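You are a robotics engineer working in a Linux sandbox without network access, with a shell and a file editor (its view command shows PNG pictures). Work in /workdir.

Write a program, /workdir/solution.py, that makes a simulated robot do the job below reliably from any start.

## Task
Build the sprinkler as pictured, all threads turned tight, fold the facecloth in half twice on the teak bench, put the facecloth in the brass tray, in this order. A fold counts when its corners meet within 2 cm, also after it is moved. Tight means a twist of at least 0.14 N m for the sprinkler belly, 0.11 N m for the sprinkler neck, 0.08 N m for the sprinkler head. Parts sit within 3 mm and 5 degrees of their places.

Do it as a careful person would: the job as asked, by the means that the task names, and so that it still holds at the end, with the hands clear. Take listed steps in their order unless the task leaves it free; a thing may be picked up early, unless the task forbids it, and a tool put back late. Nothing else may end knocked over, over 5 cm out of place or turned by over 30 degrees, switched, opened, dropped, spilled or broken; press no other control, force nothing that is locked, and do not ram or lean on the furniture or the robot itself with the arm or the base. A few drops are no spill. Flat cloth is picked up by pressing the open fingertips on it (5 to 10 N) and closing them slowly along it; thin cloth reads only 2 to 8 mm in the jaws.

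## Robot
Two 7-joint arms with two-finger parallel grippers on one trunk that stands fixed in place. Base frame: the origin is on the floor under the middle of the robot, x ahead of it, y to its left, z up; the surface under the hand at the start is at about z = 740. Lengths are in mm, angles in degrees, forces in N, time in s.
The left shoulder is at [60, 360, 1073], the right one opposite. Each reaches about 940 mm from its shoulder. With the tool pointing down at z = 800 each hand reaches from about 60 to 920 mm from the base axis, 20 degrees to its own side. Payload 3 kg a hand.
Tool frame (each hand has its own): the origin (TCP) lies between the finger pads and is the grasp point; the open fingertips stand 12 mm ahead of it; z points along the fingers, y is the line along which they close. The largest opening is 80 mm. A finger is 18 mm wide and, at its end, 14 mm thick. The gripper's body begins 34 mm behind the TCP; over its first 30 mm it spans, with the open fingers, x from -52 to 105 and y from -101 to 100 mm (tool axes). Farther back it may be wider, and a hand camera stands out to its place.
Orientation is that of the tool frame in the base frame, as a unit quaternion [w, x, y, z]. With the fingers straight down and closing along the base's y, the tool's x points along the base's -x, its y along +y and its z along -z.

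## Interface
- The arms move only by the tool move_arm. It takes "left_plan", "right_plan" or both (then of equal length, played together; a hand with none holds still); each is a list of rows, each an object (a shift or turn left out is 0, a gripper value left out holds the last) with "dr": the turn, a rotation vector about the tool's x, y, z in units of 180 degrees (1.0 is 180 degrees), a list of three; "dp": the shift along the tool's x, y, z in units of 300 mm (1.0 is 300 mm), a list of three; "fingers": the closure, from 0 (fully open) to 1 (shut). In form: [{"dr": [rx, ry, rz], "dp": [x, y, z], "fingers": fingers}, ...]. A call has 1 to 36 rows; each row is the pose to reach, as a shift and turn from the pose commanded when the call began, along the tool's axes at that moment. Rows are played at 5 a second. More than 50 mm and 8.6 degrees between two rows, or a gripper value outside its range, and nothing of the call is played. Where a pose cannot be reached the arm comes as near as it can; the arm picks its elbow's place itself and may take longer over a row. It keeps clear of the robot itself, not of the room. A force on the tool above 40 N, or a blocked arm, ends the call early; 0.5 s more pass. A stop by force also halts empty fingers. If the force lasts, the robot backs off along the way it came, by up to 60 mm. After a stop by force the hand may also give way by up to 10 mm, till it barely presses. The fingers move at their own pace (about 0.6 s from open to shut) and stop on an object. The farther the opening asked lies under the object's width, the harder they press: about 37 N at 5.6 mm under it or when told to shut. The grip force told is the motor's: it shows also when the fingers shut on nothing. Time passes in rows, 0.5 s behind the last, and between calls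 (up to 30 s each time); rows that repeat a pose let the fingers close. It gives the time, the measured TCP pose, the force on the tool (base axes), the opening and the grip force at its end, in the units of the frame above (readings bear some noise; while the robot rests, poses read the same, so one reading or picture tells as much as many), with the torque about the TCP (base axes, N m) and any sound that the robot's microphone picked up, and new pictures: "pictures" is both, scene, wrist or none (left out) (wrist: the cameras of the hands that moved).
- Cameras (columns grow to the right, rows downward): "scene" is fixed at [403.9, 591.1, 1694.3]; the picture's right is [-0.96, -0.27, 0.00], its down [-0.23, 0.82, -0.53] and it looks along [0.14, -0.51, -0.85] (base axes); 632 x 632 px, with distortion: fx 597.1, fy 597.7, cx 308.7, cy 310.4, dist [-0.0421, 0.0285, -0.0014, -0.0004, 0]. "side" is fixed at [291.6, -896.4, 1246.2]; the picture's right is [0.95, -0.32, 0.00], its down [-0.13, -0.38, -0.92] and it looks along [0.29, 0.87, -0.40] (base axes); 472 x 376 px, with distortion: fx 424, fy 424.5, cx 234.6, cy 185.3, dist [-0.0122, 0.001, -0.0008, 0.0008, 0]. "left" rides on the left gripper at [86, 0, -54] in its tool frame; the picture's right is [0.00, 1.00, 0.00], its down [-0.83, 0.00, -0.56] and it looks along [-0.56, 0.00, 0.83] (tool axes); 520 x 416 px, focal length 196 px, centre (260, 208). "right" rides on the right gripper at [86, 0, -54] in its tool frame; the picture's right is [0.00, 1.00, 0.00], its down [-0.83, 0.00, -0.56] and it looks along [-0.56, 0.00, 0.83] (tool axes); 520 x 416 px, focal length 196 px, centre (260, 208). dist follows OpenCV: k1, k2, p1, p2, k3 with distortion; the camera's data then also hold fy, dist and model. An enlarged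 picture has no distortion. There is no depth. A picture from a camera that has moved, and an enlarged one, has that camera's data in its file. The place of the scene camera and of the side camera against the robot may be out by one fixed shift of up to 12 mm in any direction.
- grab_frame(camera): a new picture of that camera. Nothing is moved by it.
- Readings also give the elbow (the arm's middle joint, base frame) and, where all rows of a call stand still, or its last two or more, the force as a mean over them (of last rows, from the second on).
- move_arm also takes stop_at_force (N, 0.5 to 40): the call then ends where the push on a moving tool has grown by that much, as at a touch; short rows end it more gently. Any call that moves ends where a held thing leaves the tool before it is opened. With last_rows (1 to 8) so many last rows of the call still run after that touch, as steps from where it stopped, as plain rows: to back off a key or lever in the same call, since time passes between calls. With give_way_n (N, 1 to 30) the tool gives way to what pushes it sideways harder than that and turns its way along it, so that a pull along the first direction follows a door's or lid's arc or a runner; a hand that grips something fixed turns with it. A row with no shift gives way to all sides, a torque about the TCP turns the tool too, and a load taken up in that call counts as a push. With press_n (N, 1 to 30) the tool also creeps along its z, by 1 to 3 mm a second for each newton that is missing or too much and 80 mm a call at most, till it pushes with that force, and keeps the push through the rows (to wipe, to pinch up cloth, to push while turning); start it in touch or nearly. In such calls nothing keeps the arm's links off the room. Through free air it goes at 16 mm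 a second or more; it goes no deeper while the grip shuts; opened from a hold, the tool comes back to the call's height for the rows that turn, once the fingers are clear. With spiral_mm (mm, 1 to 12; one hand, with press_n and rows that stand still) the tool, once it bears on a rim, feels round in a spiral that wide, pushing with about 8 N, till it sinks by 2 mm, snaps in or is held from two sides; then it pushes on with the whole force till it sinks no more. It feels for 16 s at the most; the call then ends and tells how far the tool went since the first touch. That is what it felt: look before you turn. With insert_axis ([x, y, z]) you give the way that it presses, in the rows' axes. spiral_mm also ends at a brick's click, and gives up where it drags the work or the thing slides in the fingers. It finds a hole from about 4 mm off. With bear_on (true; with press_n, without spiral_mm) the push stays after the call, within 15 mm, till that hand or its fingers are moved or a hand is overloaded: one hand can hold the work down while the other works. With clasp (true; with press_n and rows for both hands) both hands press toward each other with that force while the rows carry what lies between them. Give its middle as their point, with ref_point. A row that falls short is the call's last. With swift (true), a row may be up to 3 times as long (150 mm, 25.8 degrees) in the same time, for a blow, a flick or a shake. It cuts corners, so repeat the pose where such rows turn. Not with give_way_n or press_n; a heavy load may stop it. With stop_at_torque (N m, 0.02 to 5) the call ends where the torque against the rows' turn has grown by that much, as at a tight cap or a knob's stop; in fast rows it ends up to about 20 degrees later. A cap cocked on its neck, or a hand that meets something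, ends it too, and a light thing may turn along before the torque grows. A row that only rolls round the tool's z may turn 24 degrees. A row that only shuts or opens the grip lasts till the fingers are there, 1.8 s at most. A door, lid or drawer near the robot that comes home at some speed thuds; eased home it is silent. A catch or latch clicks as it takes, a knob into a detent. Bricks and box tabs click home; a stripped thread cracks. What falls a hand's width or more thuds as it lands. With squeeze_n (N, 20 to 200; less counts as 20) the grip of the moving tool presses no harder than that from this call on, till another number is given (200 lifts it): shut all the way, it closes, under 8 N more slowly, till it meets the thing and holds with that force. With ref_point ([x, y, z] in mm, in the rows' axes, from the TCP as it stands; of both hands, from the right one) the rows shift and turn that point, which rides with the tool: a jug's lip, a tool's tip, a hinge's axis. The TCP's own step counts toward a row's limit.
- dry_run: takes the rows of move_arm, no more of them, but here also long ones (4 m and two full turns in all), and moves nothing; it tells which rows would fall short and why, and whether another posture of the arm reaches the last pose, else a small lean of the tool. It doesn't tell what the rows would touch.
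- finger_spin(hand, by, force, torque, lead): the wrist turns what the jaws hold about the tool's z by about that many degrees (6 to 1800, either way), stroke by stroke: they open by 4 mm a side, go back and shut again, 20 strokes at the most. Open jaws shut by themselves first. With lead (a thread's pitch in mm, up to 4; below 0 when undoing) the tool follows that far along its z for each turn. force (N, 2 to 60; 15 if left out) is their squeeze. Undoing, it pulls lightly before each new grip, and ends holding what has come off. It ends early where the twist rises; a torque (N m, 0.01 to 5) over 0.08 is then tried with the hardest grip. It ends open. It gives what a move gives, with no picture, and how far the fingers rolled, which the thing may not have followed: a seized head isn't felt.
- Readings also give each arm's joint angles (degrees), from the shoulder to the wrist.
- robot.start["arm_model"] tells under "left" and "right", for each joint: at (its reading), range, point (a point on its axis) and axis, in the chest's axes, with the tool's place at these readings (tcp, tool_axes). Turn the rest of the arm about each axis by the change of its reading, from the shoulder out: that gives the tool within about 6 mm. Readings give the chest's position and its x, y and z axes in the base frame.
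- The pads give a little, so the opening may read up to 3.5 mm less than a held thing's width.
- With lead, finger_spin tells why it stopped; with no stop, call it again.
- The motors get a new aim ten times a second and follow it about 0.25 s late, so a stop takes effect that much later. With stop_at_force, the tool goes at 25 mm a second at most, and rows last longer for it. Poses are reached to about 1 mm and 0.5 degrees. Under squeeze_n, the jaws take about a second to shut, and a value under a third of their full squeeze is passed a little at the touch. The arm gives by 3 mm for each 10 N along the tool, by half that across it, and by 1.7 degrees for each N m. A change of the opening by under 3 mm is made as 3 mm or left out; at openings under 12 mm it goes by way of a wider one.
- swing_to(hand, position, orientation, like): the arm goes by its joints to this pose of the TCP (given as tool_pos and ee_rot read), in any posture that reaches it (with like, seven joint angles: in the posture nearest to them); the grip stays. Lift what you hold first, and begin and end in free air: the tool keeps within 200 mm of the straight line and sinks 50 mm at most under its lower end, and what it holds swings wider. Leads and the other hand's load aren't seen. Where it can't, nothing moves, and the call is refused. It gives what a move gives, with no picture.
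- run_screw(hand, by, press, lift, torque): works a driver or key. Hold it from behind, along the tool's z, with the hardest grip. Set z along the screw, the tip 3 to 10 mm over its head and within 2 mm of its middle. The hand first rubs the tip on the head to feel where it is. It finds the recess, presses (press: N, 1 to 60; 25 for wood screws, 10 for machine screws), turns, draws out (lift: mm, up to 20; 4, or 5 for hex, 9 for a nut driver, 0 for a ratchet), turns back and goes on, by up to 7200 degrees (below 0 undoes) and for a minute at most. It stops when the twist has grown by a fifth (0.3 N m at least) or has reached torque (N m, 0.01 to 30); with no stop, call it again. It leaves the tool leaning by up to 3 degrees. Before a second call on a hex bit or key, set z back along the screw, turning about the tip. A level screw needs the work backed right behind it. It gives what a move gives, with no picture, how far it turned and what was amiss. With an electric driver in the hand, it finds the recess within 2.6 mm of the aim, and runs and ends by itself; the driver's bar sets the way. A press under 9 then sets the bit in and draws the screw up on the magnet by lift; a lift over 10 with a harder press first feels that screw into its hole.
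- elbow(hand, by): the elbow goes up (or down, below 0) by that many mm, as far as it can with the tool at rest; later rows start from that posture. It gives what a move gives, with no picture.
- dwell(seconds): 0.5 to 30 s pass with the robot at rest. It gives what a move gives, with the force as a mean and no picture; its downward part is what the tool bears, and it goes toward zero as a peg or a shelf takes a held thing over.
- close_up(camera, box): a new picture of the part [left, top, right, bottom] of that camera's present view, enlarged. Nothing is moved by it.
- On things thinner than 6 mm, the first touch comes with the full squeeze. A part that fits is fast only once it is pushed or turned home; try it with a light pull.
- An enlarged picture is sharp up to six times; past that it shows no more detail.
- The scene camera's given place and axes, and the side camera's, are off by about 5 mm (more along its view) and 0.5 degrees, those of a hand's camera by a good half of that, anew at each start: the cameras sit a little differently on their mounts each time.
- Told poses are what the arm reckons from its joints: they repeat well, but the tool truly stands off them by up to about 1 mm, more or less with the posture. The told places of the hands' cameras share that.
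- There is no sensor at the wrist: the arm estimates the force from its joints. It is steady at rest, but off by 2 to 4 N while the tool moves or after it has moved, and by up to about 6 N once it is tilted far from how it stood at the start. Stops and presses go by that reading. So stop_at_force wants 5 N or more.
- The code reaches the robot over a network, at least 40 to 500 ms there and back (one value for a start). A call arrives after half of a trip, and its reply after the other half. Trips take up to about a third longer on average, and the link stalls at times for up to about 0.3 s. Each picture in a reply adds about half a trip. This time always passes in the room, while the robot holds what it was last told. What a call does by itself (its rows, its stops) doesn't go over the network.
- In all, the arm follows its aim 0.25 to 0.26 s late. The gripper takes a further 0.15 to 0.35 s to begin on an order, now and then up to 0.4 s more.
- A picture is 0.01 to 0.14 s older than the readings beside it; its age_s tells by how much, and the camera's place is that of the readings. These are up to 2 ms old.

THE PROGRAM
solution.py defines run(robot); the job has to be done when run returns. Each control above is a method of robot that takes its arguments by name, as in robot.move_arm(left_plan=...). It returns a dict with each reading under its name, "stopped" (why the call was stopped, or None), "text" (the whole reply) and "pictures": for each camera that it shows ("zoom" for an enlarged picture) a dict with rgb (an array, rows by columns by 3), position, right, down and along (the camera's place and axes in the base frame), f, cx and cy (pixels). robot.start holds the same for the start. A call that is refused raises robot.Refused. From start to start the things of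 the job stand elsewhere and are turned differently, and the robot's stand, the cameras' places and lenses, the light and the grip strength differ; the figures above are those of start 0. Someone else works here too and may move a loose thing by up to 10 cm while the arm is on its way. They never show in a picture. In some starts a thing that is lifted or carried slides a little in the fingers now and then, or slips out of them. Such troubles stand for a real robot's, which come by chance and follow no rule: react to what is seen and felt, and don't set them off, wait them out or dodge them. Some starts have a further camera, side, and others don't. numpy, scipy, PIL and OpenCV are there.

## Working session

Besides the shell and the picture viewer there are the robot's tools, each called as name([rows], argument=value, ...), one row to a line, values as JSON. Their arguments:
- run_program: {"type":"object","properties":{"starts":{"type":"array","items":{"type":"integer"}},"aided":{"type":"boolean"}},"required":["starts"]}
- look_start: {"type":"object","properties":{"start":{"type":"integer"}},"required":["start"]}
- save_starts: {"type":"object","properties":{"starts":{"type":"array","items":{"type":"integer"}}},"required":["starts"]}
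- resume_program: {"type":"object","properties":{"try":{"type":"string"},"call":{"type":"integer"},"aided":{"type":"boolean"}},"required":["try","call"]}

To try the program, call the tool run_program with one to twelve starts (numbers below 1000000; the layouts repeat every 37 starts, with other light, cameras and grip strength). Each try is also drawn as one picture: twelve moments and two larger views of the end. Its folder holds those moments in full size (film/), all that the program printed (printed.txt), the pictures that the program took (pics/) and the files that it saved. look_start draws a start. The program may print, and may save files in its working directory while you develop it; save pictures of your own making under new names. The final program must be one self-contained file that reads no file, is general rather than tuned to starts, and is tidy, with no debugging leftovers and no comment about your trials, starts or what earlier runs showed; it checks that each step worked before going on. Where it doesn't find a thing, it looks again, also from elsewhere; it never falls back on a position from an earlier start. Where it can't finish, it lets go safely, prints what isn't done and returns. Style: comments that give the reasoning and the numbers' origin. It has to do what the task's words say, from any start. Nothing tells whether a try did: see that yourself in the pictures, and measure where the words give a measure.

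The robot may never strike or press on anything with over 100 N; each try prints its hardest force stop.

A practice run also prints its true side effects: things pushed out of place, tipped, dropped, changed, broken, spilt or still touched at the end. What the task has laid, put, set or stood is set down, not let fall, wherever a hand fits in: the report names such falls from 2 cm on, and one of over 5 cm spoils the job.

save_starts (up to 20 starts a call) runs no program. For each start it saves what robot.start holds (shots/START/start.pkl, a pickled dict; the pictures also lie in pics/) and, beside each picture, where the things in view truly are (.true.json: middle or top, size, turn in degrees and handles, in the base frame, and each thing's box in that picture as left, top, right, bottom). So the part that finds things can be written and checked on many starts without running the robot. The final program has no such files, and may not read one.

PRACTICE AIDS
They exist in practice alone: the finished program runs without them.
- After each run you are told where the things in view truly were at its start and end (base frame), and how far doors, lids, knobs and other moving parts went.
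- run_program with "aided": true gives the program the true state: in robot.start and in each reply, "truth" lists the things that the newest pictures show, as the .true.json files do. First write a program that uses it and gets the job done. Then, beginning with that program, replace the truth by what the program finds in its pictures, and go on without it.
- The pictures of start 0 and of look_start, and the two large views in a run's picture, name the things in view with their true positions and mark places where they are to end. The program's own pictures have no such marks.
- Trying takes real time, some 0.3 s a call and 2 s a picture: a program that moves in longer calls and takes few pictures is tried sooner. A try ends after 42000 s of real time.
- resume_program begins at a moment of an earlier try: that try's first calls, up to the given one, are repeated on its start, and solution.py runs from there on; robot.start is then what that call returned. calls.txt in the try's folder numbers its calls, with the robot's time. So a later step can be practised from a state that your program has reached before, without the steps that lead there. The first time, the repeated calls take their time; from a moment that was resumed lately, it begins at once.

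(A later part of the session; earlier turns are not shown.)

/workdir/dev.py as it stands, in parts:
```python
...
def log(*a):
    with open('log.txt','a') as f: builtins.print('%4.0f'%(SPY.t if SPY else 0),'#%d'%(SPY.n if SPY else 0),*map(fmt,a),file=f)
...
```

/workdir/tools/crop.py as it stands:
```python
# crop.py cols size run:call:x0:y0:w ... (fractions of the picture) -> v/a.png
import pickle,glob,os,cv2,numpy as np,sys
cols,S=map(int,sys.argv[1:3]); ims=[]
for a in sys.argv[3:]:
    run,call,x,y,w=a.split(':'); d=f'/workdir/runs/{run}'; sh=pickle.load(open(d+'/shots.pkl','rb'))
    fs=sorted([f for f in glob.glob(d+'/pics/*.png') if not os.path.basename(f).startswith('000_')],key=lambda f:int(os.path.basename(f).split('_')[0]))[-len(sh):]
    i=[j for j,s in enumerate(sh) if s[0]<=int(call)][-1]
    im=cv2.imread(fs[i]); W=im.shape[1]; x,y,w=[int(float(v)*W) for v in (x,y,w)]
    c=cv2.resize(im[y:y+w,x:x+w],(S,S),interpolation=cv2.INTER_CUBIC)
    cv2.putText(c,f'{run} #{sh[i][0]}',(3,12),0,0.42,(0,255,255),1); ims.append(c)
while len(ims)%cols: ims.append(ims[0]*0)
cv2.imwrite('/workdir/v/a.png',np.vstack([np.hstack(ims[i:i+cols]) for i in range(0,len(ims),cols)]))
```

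```bash
cd /workdir && grep -h -E "T (lifted|down|arch)" runs/041_start{3,5,25,4}/log.txt | cut -c1-120 | head -14; python - <<'E'
import re
out=[]
for s in (3,5,25,4):
    L=open(f'/workdir/runs/041_start{s}/log.txt').read()
    for tag in ('arch','lifted','down'):
        n=re.search(r'#(\d+)\s+T '+tag,L)[1]; out.append(f'041_start{s}:{n}:0.25:0.2:0.55')
import os; os.system('cd /workdir; python tools/crop.py 6 266 '+' '.join(out))
E
```

```text
 245 #97    T arch [[201 15 130] [206 11 139] [16 5 9] [13 5 3]] max 193 open 0.31 top 156
 286 #115    T lifted [[147 1 248] [125 7 216] [126 0 211] [122 4 203]] max 25 open 0.08 top 248
 295 #118    T down [[57 -2 68] [36 10 43] [44 -3 38] [36 3 27]] max 25 open 0.21 top 73
 900 #319    T arch [[221 14 150] [278 -43 3] [27 35 3] [30 18 29]] max 262 open 0.38 top 153
 945 #338    T lifted [[121 15 232] [113 -39 81] [141 48 203] [129 27 212]] max 92 open 0.12 top 245
 954 #341    T down [[34 15 55] [154 -73 16] [53 46 26] [41 25 37]] max 156 open 0.3 top 68
 297 #121    T arch [[202 22 166] [202 30 149] [16 13 3] [14 9 8]] max 189 open 0.31 top 166
 335 #139    T lifted [[122 5 219] [128 16 242] [127 12 198] [126 7 208]] max 12 open 0.08 top 251
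 344 #142    T down [[32 7 46] [41 15 66] [41 10 23] [41 4 37]] max 11 open 0.21 top 74
 716 #284    T arch [[192 12 160] [200 21 134] [19 10 3] [14 10 14]] max 186 open 0.31 top 163
 755 #302    T lifted [[123 5 212] [125 10 235] [138 3 203] [129 2 204]] max 15 open 0.09 top 250
 764 #305    T down [[40 3 34] [39 10 56] [53 1 26] [45 1 26]] max 16 open 0.22 top 70
 226 #95    T arch [[205 17 128] [211 13 142] [13 4 8] [15 6 3]] max 198 open 0.31 top 155
 264 #113    T lifted [[126 21 251] [118 12 231] [126 -0 222] [128 4 216]] max 21 open 0.09 top 251
```

View /workdir/v/a.png

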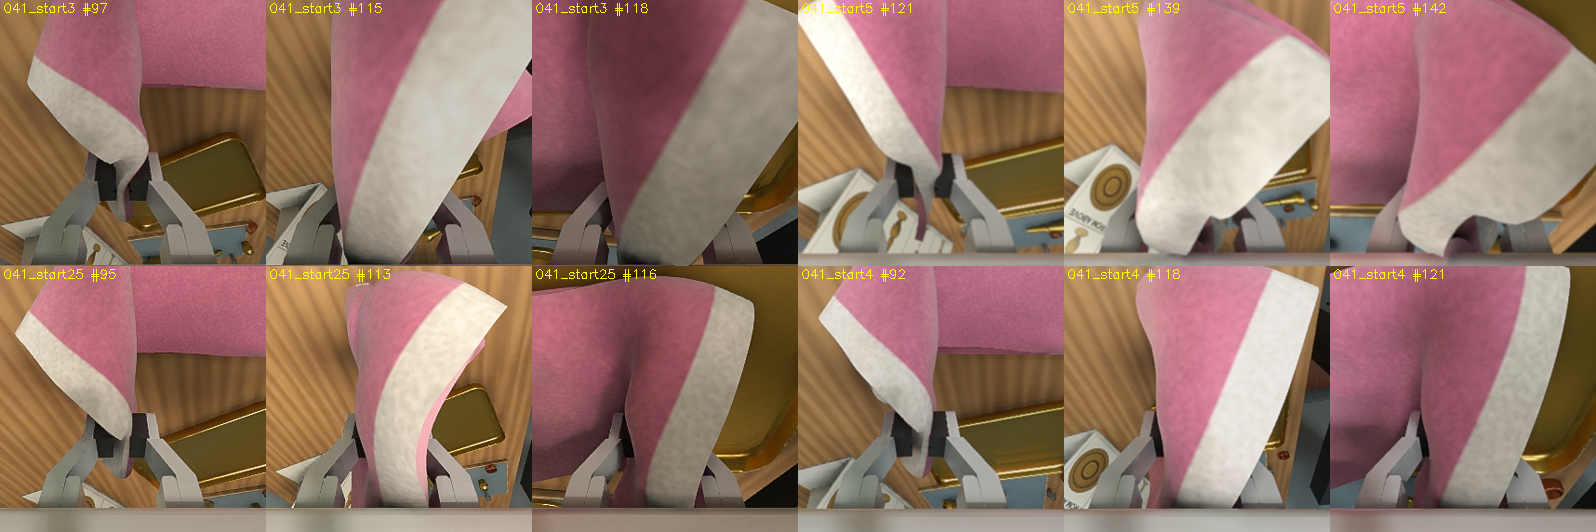

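```bash
cd /workdir && ls && wc -l src/*.py
```

```text
base.py
dev.py
e1.py
e10.py
e11.py
e12.py
e13.py
e2.py
e3.py
e4.py
e5.py
e6.py
e7.py
e8.py
e9.py
ec.py
ef.py
kin.py
mk.sh
old
old_70_cloth_037.txt
old_75_fold_035.txt
old_75_fold_037.txt
old_75_fold_040.txt
pics
runs
shots
solution.py
src
start0
tools
v
    82 src/00_head.py
    64 src/08_chain.py
   129 src/10_arms.py
   116 src/20_view.py
   190 src/30_shapes.py
    79 src/35_fit.py
   153 src/40_bench.py
   109 src/45_search.py
   135 src/50_room.py
   135 src/55_scout.py
   160 src/60_plan.py
   252 src/65_build.py
    94 src/70_cloth.py
   459 src/75_fold.py
  2157 total
```

```bash
cd /workdir && cat src/75_fold.py
```

```text
# ---------------------------------------------------------------- folding the facecloth
# Every pinch is made at a corner that lies flat on the bench. Drawn along by one corner, the cloth
# trails the opposite one. Spread between those two and laid down, it shows the other two. Spread
# by a long edge and laid down, it has the other long edge straight; taken up by that, it is laid
# down again and folded back on itself. The right hand alone makes the second fold.
PARK = {hand: pose_at(SHOULDER[hand] + [530, 0, 20]) for hand in HANDS}
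STRIP_YAW, TRAIL_YAW = -20.0, -35.0  # slanted, so that the right arm reaches past the left hand
REACH = (350.0, 770.0)  # from shoulder to wrist, with 30 mm to spare at the elbow's two ends
# A pinch: the jaws' opening, how far in from the edge it is made, its tilt and push, and the
# widths that the jaws then read. The inner finger stands on the cloth; the tilt brings the outer
# one down beside it, where it pushes the edges of all layers up. With both fingers on the cloth
# and close together, only the top layer is gathered.
Pinch = namedtuple('Pinch', 'opening inset tilt push least most')
TOPMOST = Pinch(30, 0, 0, 7, 1.5, 30)
LOOSE = Pinch(50, 21, 3, 8, 3.3, 28)
SINGLE = Pinch(44, 18, 3, 8, 3.3, 9)
DOUBLE = Pinch(50, 22, 7, 10, 6.6, 14)
FOURFOLD = Pinch(80, 36, 9, 10, 15, 28)
FROM_CORNER = 14.0  # along the edge; the 18 mm finger then stands fully on the cloth
DRAW = 10
CARRY = dict(across=50, down=[(25, 65, 0), (0, 33, 0)])


def leaned(hand, pose, least=0, level=False):
    """The pose, leant toward the shoulder, or away from it, as far as the arm needs to reach it.

    If the fingertips are to stay level with each other, it is leant about their line only.
    """
    away = heading(arm_heading(hand, pose) - pose[3])
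    way = np.r_[0, 0, 0, 0, -np.sign(away[0]), 0] if level else np.r_[0, 0, 0, 0, -away[0], away[1]]
    leanings = [pose + lean * way for lean in sorted(range(-20, 26 if level else 32, 2), key=lambda lean: abs(lean - least))]
    stretches = np.array([norm(backed(leaning, WRIST_BACK)[:3] - SHOULDER[hand]) for leaning in leanings])
    return leanings[np.abs(stretches - stretches.clip(*REACH)).argmin()]


def check(condition, otherwise):
    if not condition:
        raise Mishap(otherwise)


class Folder:
    """Folds the facecloth twice between the tray and the bench's right end, and lays it in the tray."""

    def __init__(self, arms, eyes, room):
        self.arms, self.eyes, self.room = arms, eyes, room
        self.front, self.end = room.layout.front, room.layout.wall - BENCH_LENGTH
        self.calibrated = False
        self.attempt = 0
        self.free_corner = (np.zeros(3), np.inf)  # about where, and within what, a single corner lies
        self.hang = np.ones(2)  # how far the cloth hangs from each hand, as a share of what it should

    def fold(self):
        """Returns whether the cloth lies folded in the tray. After a mishap it starts afresh."""
        for self.attempt in range(12):
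            try:
                self.put_in_tray(self.fold_across(self.fold_lengthwise(self.spread_out())))
                return True
            except Mishap as mishap:
                print(f'Facecloth: {mishap}.')
        return False

    def spread_out(self):
        """Gets the cloth from any state to hang from both hands by a long edge. Returns their span."""
        self.let_go()
        if not self.calibrated:
            self.calibrate()
        for _ in range(3):
            if self.draw_out():
                break
        else:
            raise Mishap('no corner came free')
        self.take_diagonal()
        return self.take_long_edge()

    def holds(self, hand):
        return TOPMOST.least < self.arms.width(hand) < TOPMOST.most - 2

    def go(self, hand, pose, opening=None):
        travel(self.arms, self.room, hand, pose, opening)

    def calibrate(self):
        """Measures how the right camera sits on its hand, with the sprinkler as the mark."""
        stack = self.room.parts['foot']
        spot = at_height(stack.centre + [-60, -260, 0], 1060)
        views = []
        for turn in (-25, 25):
            self.go('right', pose_at(spot, bearing(stack.centre - spot) + turn), WIDE_OPEN)
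            views.append(self.eyes.closer('right', stack.envelope(18)))
        mount = np.zeros(6)
        align(views, stack, (0, 0, 0, 0), (12, 8, 6, 4, 3, 2, 1.5, 1, 0.7, 0.7), mount)
        log('  mount right', mount[:3], np.degrees(mount[3:]), edge_support(views, stack))
        if edge_support(views, stack) > SURE:  # else the told place, some 3 mm off, has to do
            self.eyes.mount['right'] = mount
        self.calibrated = True

    def pinch(self, hand, pose, inward, pinch):
        """Presses the open fingertips on the cloth and closes them. Returns whether they hold it.

        `pose` stands on the cloth's edge; `inward` is the bearing from there into the cloth.
        """
        arms, inward = self.arms, heading(inward)
        side = np.sign(axes_of(pose)[:, 1] @ inward)
        pose = at_height(pose, BENCH + 16) + np.r_[pinch.inset * inward, 0, 0, side * pinch.tilt]
        pose = leaned(hand, pose, level=True)
        # The tray is light: a finger that hooks its rim would drag it away.
        tips = pose[:3] + np.linspace(-1, 1, 9)[:, None] * (pinch.opening / 2 + 14) * inward
        check(np.abs(self.room.layout.tray.outside(tips)).min() > 12, "it lies too near the tray's rim")
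        arms.move(hand, at_height(pose, BENCH + 80), opening=pinch.opening)
        arms.feel(hand, at_height(pose, BENCH + 8))
        arms.grip([hand], pinch.opening, press_n=pinch.push)
        pressed = arms.pose(hand)[2] - BENCH
        for _ in range(3):  # a fold that shifts between the jaws ends the call early
            width = min(arms.width(hand), pinch.opening)
            openings = np.r_[np.linspace(width, 0, int(width / 5) + 1), [0] * 4]
            if arms.play({hand: [{'fingers': closure(opening)} for opening in openings]}, press_n=pinch.push):
                break
        log('  pinched', hand, pinch.opening, 'z', pressed, arms.pose(hand)[2] - BENCH, 'w', arms.width(hand), 'lean', pose[4])
        if pinch.least < arms.width(hand) < pinch.most:
            return True
        self.release([hand], pinch.opening)
        return False

    def release(self, hands, opening):
        """Opens the jaws slowly, and rises slowly till the cloth has slid off the fingers."""
        arms = self.arms
        openings = np.r_[np.arange(max(map(arms.width, hands)) + 6, opening, 7), opening, opening]
        arms.play({hand: [{'fingers': closure(step)} for step in openings] for hand in hands})
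        arms.move_all({hand: [shifted(arms.pose(hand), UP * rise) for rise in (35, 110)] for hand in hands}, stride=15)

    def let_go(self):
        """Sets down what the hands hold, and parks the left one."""
        arms = self.arms
        self.hang[:] = 1
        holding = [hand for hand in HANDS if self.holds(hand)]
        if holding:
            arms.glide({hand: [at_height(arms.pose(hand), min(arms.pose(hand)[2], BENCH + 60))] for hand in holding},
                       stride=15)
            self.release(holding, 48)
        for hand, aside in (('right', -60), ('left', 60)):  # up and apart, as far as they get
            pose = shifted(arms.pose(hand), [0, aside * (arms.pose(hand)[2] < 1000), 0])
            arms.glide({hand: [leaned(hand, at_height(pose, max(pose[2], BENCH + 200)))]})
        self.park_left()

    def park_left(self):
        # Dodging the right arm, the left elbow may have sunk; drawn back so, it would meet the wall.
        self.arms.raise_elbow('left')
        self.go('left', PARK['left'], WIDE_OPEN)
        straighten(self.arms, self.room, 'left', 25)

    def strip_edge(self):
        """Where the open edge of the first fold is to lie: as far left as the tray lets it."""
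        start = np.array([max(self.front + 80, 370), 0, 0])  # nearer, the right arm is too bent
        edge = Edge(start, start + heading(STRIP_YAW))
        past = ((self.room.layout.tray.corners() - edge.start) @ edge.axes[1]).max() + 42
        start = edge.start + [0, past / edge.axes[1, 1], 0]
        return Edge(start, start + CLOTH_LONG * edge.axes[0])

    def trail_line(self):
        """The line that the cloth is drawn along: its sides then stay off the tray."""
        start = self.strip_edge().at(0, 45)
        return Edge(start, start + 420 * heading(TRAIL_YAW))

    def corner_near(self, hand, spot, reach, ways):
        square = Oblong(spot, 0, (2 * reach + 80,) * 2)
        chart = Chart(spot - reach - 45, spot + reach + 45, 1.5)
        return find_corner(self.eyes.closer(hand, square.corners()), chart,
                           norm(chart.points(BENCH) - spot) < reach, ways)

    def take_corner(self, hand, corner, yaws):
        """Pinches a corner, closing square to one of its edges. Returns it, or None.

        Of the four yaws that do so, each try takes the one nearest to its entry in `yaws`.
        """
        for wished in yaws:
            yaw = wished + (corner.way + 90 - wished) % 90 - 45
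            self.arms.move(hand, leaned(hand, pose_at(corner.tip + UP * 100, yaw), level=True), opening=WIDE_OPEN)
            corner = self.corner_near(hand, corner.tip, 30, corner.way + np.arange(-21, 22, 3))
            probe('corner', corner)
            if corner.clear < 0.5:
                return None
            inward, along = sorted(corner.way + np.array([135, 225]), key=lambda way: abs(heading(way) @ heading(yaw)))
            yaw += (inward - yaw) % 180 - 90
            if self.pinch(hand, pose_at(corner.tip + FROM_CORNER * heading(along), yaw), inward, LOOSE):
                return corner
        return None

    def find_heap(self):
        """Looks at the cloth from above. Returns the picture, a chart, and on that the cloth and
        the places where the jaws can come down."""
        straighten(self.arms, self.room, 'right', 25)  # drawing the cloth out winds it up by much
        aside = heading(137 * self.attempt) * min(15 * self.attempt, 30)
        self.go('right', pose_at(np.array([self.front + 300, self.end + 230, 1100]) + aside, pitch=15), WIDE_OPEN)
        view = self.eyes.whole('right')
        chart = Chart((self.front - 40, self.end - 150), (self.front + 640, self.end + 720), 1.5)
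        points = chart.points(BENCH)
        heap = largest_patch(chart.draw([view], pink_measure, BENCH + 10) > 0.2)
        check(heap.sum() > 3000, 'the cloth was not seen')
        # The jaws must come down within reach, on the bench or in the tray, not astride its rim.
        out = norm(points - at_height(SHOULDER['right'], BENCH))
        level = np.abs(self.room.layout.tray.outside(points)) > 40
        return view, chart, heap, level & (points[..., 0] > self.front + 25) & (290 < out) & (out < 800)

    def pick_up(self):
        """Lifts the cloth by a corner, and returns that; or else by its top layer, so that it falls open."""
        view, chart, heap, level = self.find_heap()
        points = chart.points(BENCH)
        (spot, reach), self.free_corner = self.free_corner, (np.zeros(3), 0)
        if spot is None:  # the end that trailed
            spot = points[heap][(points[heap] @ heading(TRAIL_YAW)).argmin()]
        near_pink = ndimage.distance_transform_edt(~heap) * chart.step < 45  # the hem is not pink
        corner = find_corner(view, chart, level & near_pink & (norm(points - spot) < reach),
                             range(-180, 180, 6), white=0.5 * np.isinf(reach))
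        log('  heap', heap.sum(), corner.tip, corner.way, corner.clear, 'reach', reach)
        if corner.clear > 0.6:
            # With its camera outside the corner, the hand has its body over the least cloth.
            yaw = np.clip(wrap(corner.way + 180 - 45) + 45, -40, 130)
            self.go('right', leaned('right', pose_at(corner.tip + UP * 170, yaw)))
            corner = self.take_corner('right', corner, (yaw, yaw + 90 * np.sign(45.5 - yaw)))
        else:
            corner = None
        if not corner:
            self.take_top_layer(chart, heap, level)
        # Rising over the heap's middle takes the cloth up without dragging it about.
        pose = self.arms.pose('right')
        over = [leaned('right', pose_at(at_height((points[heap].mean(0) + pose[:3]) / 2, z), pose[3]))
                for z in (1000, 1180, 1260)]
        self.arms.move('right', *over, stride=25)
        return corner

    def take_top_layer(self, chart, heap, level):
        points, depth = chart.points(BENCH), ndimage.distance_transform_edt(heap) * level * chart.step
        # Held off its middle, the cloth hangs with one corner lower than the rest.
        inner = points[depth >= min(32, 0.8 * depth.max())]
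        for k, opening in enumerate((30, 40, 50, 60)):
            spot = inner[(inner @ heading(TRAIL_YAW + 180 + 40 * ((self.attempt + k + 1) % 3 - 1))).argmax()]
            yaw = 70 - 45 * ((self.attempt + k) % 3)
            self.go('right', leaned('right', pose_at(spot + UP * 170, yaw)))
            if self.pinch('right', pose_at(spot, yaw), yaw + 90, TOPMOST._replace(opening=opening)):
                return
        raise Mishap('the pinches missed it')

    def draw_out(self):
        """Takes the cloth up and draws it down along the trail line. Returns whether it is held by a corner."""
        arms, line = self.arms, self.trail_line()
        corner = self.pick_up()
        # With the held corner pointing the way, the opposite one hangs behind and comes down flat.
        yaw = np.clip(wrap(arms.pose('right')[3] + line.yaw + DRAW - corner.way - 40) + 40, -85, 170) if corner else 55
        arms.move('right', pose_at(line.at(-130, 0, 520), yaw), stride=25, turn=6)
        # That corner hangs some 460 mm down. It touches at a slant and is drawn on, lest it tuck under.
        arms.move('right', *[leaned('right', pose_at(line.at(along, 0, height), yaw)) for along, height in (
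            (-110, 490), (60, 415), (230, 330), (350, 250), (410, 190))], stride=20)
        check(self.holds('right'), 'it slipped from the hand')
        if not corner:
            arms.move('right', leaned('right', pose_at(line.at(470, 50, 90), yaw)), stride=20)
            probe('drawn', line)
            self.let_go()
            self.free_corner = (None, 45)
        return bool(corner)

    def take_diagonal(self):
        """The left hand takes the corner that trails."""
        arms, line = self.arms, self.trail_line()
        arms.raise_elbow('right')
        # The left hand comes in low and leaning back, under the right elbow.
        self.go('left', leaned('left', pose_at(line.at(0, -220, 200), line.yaw), 20), WIDE_OPEN)
        arms.move('left', leaned('left', pose_at(line.at(0, -20, 190), line.yaw), 20))
        corner = self.corner_near('left', line.at(70, 30), 150, line.yaw + 180 + np.arange(-70, 71, 5))
        log('  trailing', (corner.tip - line.start) @ line.axes.T, corner.way - line.yaw - 180, corner.clear, 'yaw', arms.pose('right')[3])
        probe('trail', line)
        check(corner.clear > 0.5, 'no corner trailed')
        self.free_corner = (corner.tip, 60)
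        check(norm((arms.pose('right')[:3] - corner.tip)[:2]) > 290, 'it did not hang by a corner')
        check(self.take_corner('left', corner, (-45, -45, -80)), 'the pinches missed the trailing corner')
        self.free_corner = (corner.tip, 0)

    def both(self, edge, span, *stations, lean_above=190):
        """Ways for both hands, a span apart along an edge, through (across, height) stations."""
        ways = {hand: [] for hand in HANDS}
        for across, height in stations:
            half = np.sqrt(span ** 2 - np.ptp(height * self.hang) ** 2) / 2
            for hand, side, share in zip(HANDS, (-1, 1), self.hang):
                pose = pose_at(edge.at(edge.length / 2 + side * half, across, height * share), edge.yaw + 90 * (side + 1))
                # Held high, the left hand leans back to keep out of the right arm's way.
                ways[hand].append(leaned(hand, pose, 18 * (hand == 'left' and height > lean_above)))
        return ways

    def span(self):
        return norm((self.arms.pose('left') - self.arms.pose('right'))[:3])

    def carry_both(self, edge, span, *stations, stride=20, **options):
        self.arms.move_all(self.both(edge, span, *stations, **options), stride=stride)
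        check(all(map(self.holds, HANDS)), 'it slipped from a hand')

    def take_long_edge(self):
        """Lays the cloth down from its diagonal, changes the right hand to the next corner and
        spreads the long edge that this gives. Returns the hands' span."""
        arms, line = self.arms, self.trail_line()
        span = line.length  # the diagonal less the two pinches; on the bias the cloth stretches easily
        arms.move('left', leaned('left', shifted(arms.pose('left'), UP * 70), 10), stride=20)
        self.carry_both(line, span, (-40, 300), (-125, 280))
        # The two free corners hang 200 mm under the diagonal, each a third of the way from one end.
        self.carry_both(line, span, (-115, 235), (-50, 205), (35, 165), (100, 110), (110, 55), lean_above=0)
        self.release(['right'], 48)
        arms.move('right', leaned('right', pose_at(line.at(255, -20, 170), 180)), opening=WIDE_OPEN)
        corner = self.corner_near('right', line.at(300, -60), 100, line.yaw + 80 + np.arange(-35, 36, 5))
        stripe = stripe_shown(self.eyes.whole('right'), corner)
        log('  third', (corner.tip - line.start) @ line.axes.T, corner.way - line.yaw - 80, corner.clear, 'stripe', stripe)
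        probe('third', line)
        check(corner.clear > 0.6, 'no third corner was seen')
        if stripe < 0.03:
            # The other half would hook over the edge. Hung by that half's corner, it falls the other way.
            self.free_corner = (line.at(120, -30), 90)
            raise Mishap('its halves fell the wrong way round')
        check(self.take_corner('right', corner, (165, 165, 120)), 'the pinches missed the third corner')
        arms.move('right', leaned('right', shifted(arms.pose('right'), UP * 80)), stride=20)
        edge = self.strip_edge()
        self.carry_both(edge, min(self.span(), 330), (40, 330))
        taut = not arms.glide(self.both(edge, 410, (40, 330)), stride=1.5, stop_at_force=6)
        log('  stretched', taut, self.span(), [arms.width(hand) for hand in HANDS])
        probe('stretched', edge)
        check(taut and self.span() > 320, 'the hands did not hold a long edge')
        return self.span() - 8

    def find_tail(self):
        """The trailing edge, or None if it is not straight; and how clear its two corners are.

        A corner that is tucked under is blunt, and it makes the edge shorter.
        """
        edge = self.strip_edge()
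        near, far = [self.corner_near(hand, edge.at(along + 10, 25), 75, edge.yaw + way + np.arange(-30, 31, 3))
                     for hand, along, way in (('left', 0, 135), ('right', CLOTH_LONG, 45))]
        tail, clear = Edge(near.tip, far.tip), np.array([near.clear, far.clear])
        log('  tail', (near.tip - edge.start) @ edge.axes.T, (far.tip - edge.start) @ edge.axes.T, tail.length,
            near.way - tail.yaw - 135, far.way - tail.yaw - 45, near.clear, far.clear, 'hang', self.hang)
        probe('tail', tail)
        return tail if clear.min() > 0.92 and abs(tail.length - CLOTH_LONG) < 12 else None, clear

    def lay_tail(self, span):
        """Draws the hanging cloth down to the right till its lower edge lies straight. Returns that."""
        edge = self.strip_edge()
        for _ in range(5):
            # Set down steeply, the edge would tuck under; so it touches at a slant and is drawn on.
            self.carry_both(edge, span, (-25, 305), (-25, 288), stride=15)
            self.carry_both(edge, span, (0, 268), (60, 246), (115, 205), (130, 130), stride=25)
            tail, clear = self.find_tail()
            if tail:
                return tail
            self.carry_both(edge, span, (80, 230), (20, 305))
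            # Where the jaws have gathered more cloth, the corner hangs higher and touches too late.
            self.hang[clear.argmin()] -= 0.11
        raise Mishap('its edge did not come to lie straight')

    def change_edges(self, span):
        """Lets the held edge go and takes the cloth up by the straight one. Returns the new span."""
        arms, edge = self.arms, self.strip_edge()
        # Let go this far out, the upper part falls clear of the edge.
        self.carry_both(edge, span, (195, 100), (200, 55))
        self.release(HANDS, SINGLE.opening)
        self.hang[:] = 1
        for _ in range(4):
            arms.move_all(self.both(edge, CLOTH_LONG - 2 * FROM_CORNER, (90, 160)))
            tail = self.find_tail()[0]
            check(tail, 'its edge did not stay straight')
            span = tail.length - 2 * FROM_CORNER
            arms.move_all(self.both(tail, span, (0, 100)))
            if self.pinch('left', pose_at(tail.at(FROM_CORNER, 0), tail.yaw), tail.yaw - 90, SINGLE):
                if self.pinch('right', pose_at(tail.at(FROM_CORNER + span, 0), tail.yaw + 180), tail.yaw - 90, SINGLE):
                    self.carry_both(tail, span - 2, (45, 60), (70, 200), (15, 305))
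                    return span - 2
                self.release(['left'], SINGLE.opening)
        raise Mishap('the pinches missed its corners')

    def fold_lengthwise(self, span):
        """Lays one long edge on the other. Returns the open edge of the strip."""
        self.lay_tail(span)
        for _ in range(4):  # only pinches made on a straight edge hold the cloth truly enough
            span = self.change_edges(span)
            tail = self.lay_tail(span)
            if self.hang.min() == 1 and abs(tail.yaw - STRIP_YAW) < 2.5:
                break
        else:
            raise Mishap('it did not hang evenly')
        # Let go just over the lower layer, the pinched rim flips out 26 mm beyond the jaws. The
        # upper layer is laid a little toward the robot: in the second fold it has the shorter way.
        aim = Edge(tail.at(-6, 29), tail.at(tail.length - 6, 29))
        self.carry_both(aim, span, (25, 65), (0, 38), (0, 26), stride=10)
        self.release(HANDS, SINGLE.opening)
        self.arms.move('left', leaned('left', pose_at(tail.at(FROM_CORNER, -170, 280), tail.yaw), 10))
        self.park_left()
        return self.inspect(tail, 2 * CLOTH_THICK)

    def inspect(self, edge, height):
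        """Looks straight down on the folded cloth. Returns its open edge, if the layers match."""
        width = CLOTH_SHORT / 2
        self.arms.move('right', pose_at(edge.at(edge.length / 2, width / 2, 200), edge.yaw + 90, 15), opening=WIDE_OPEN)
        view = self.eyes.closer('right', edge.at([-40, edge.length + 40], [[-40], [width + 40]]).reshape(-1, 3))
        corners, full = measure_piece(view, edge, width, height)
        log('  piece', corners, full, 'L', corners[[1, 3], 0] - corners[[0, 2], 0], 'W', corners[2:, 1] - corners[:2, 1])
        probe('piece', edge)
        return Edge(edge.at(*corners[0]), edge.at(*corners[1]))

    def fold_across(self, strip):
        """Lays the strip's far end on its near end. Returns the open edge of the pad."""
        arms, across = self.arms, 30
        for _ in range(3):
            yaw = strip.yaw + 90
            arms.move('right', pose_at(strip.at(strip.length - DOUBLE.inset, across, 150), yaw))
            if self.pinch('right', pose_at(strip.at(strip.length, across), yaw), strip.yaw + 180, DOUBLE):
                break
            strip = self.inspect(strip, 2 * CLOTH_THICK)
        else:
            raise Mishap('the pinch missed a layer')
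        # The end goes over in an arch, a little lower than would pull at the fold.
        arms.move('right', pose_at(strip.at(strip.length - 55, across, 60), yaw),
                  pose_at(strip.at(strip.length / 2, across, 150), yaw), stride=12)
        # The pinch has drawn the whole strip along a little, so its near corner is found anew.
        near = self.corner_near('right', strip.at(20, -5), 30, strip.yaw + 135 + np.arange(-9, 10, 3))
        log('  near', (near.tip - strip.start) @ strip.axes.T, near.clear)
        check(near.clear > 0.6, 'its near corner was not seen')
        pad = Edge(near.tip, near.tip + CLOTH_LONG / 2 * strip.axes[0])
        probe('arch', pad)
        land, aside = 50, across + 7
        arms.move('right', pose_at(pad.at(land + 30, aside, 75), yaw), pose_at(pad.at(land, aside, 36), yaw), stride=12)
        self.release(['right'], DOUBLE.opening)
        return self.inspect(pad, 4 * CLOTH_THICK)

    def put_in_tray(self, pad):
        """Takes the pad by its open end, which keeps the corners together, and lays it in the tray."""
        arms, layout = self.arms, self.room.layout
        straighten(arms, self.room, 'right', 25)
        self.go('right', pose_at(at_height(layout.tray.centre, 1060) + [0, -80, 0], 70))
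        layout.tray = find_tray([self.eyes.whole('right')])
        start = layout.tray.centre + np.array([-pad.length, CLOTH_SHORT / 2]) / 2 @ layout.tray.axes
        self.carry(pad, Edge(start, start + pad.length * layout.tray.axes[0]), TRAY_FLOOR - BENCH)

    def carry(self, pad, place, floor):
        arms, across = self.arms, CARRY['across']
        self.go('right', pose_at(pad.at(pad.length / 2, across, 200), pad.yaw + 90))
        for _ in range(3):
            pad = self.inspect(pad, 4 * CLOTH_THICK)
            if self.pinch('right', pose_at(pad.at(0, across), pad.yaw + 90), pad.yaw, FOURFOLD):
                break
        else:
            raise Mishap('the pinch missed a layer')
        hang = CLOTH_LONG / 2 - FOURFOLD.inset - FOURFOLD.opening / 2 + 35
        arms.move('right', *[pose_at(pad.at(along, across, height), pad.yaw + 90)
                             for along, height in ((FOURFOLD.inset + 15, 70), (FOURFOLD.inset + hang - 50, hang + 60))], stride=12)
        probe('lifted', pad)
        end = CLOTH_LONG / 2
        inset = end - hang + 15
        arms.move('right', *[pose_at(place.at(along, across, height), place.yaw + 90) for along, height in (
            (end + 10, hang + 60), (end + 10, hang + 15), (end - 50, hang - 25))], stride=20)
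        arms.move('right', *[pose_at(place.at(inset + along, across, floor + height), place.yaw + 90, 0, roll)
                             for along, height, roll in CARRY['down']], stride=12)
        probe('down', place)
        self.release(['right'], FOURFOLD.opening)
        return self.inspect(Edge(place.start, place.at(end, 0)), floor + 4 * CLOTH_THICK)
```

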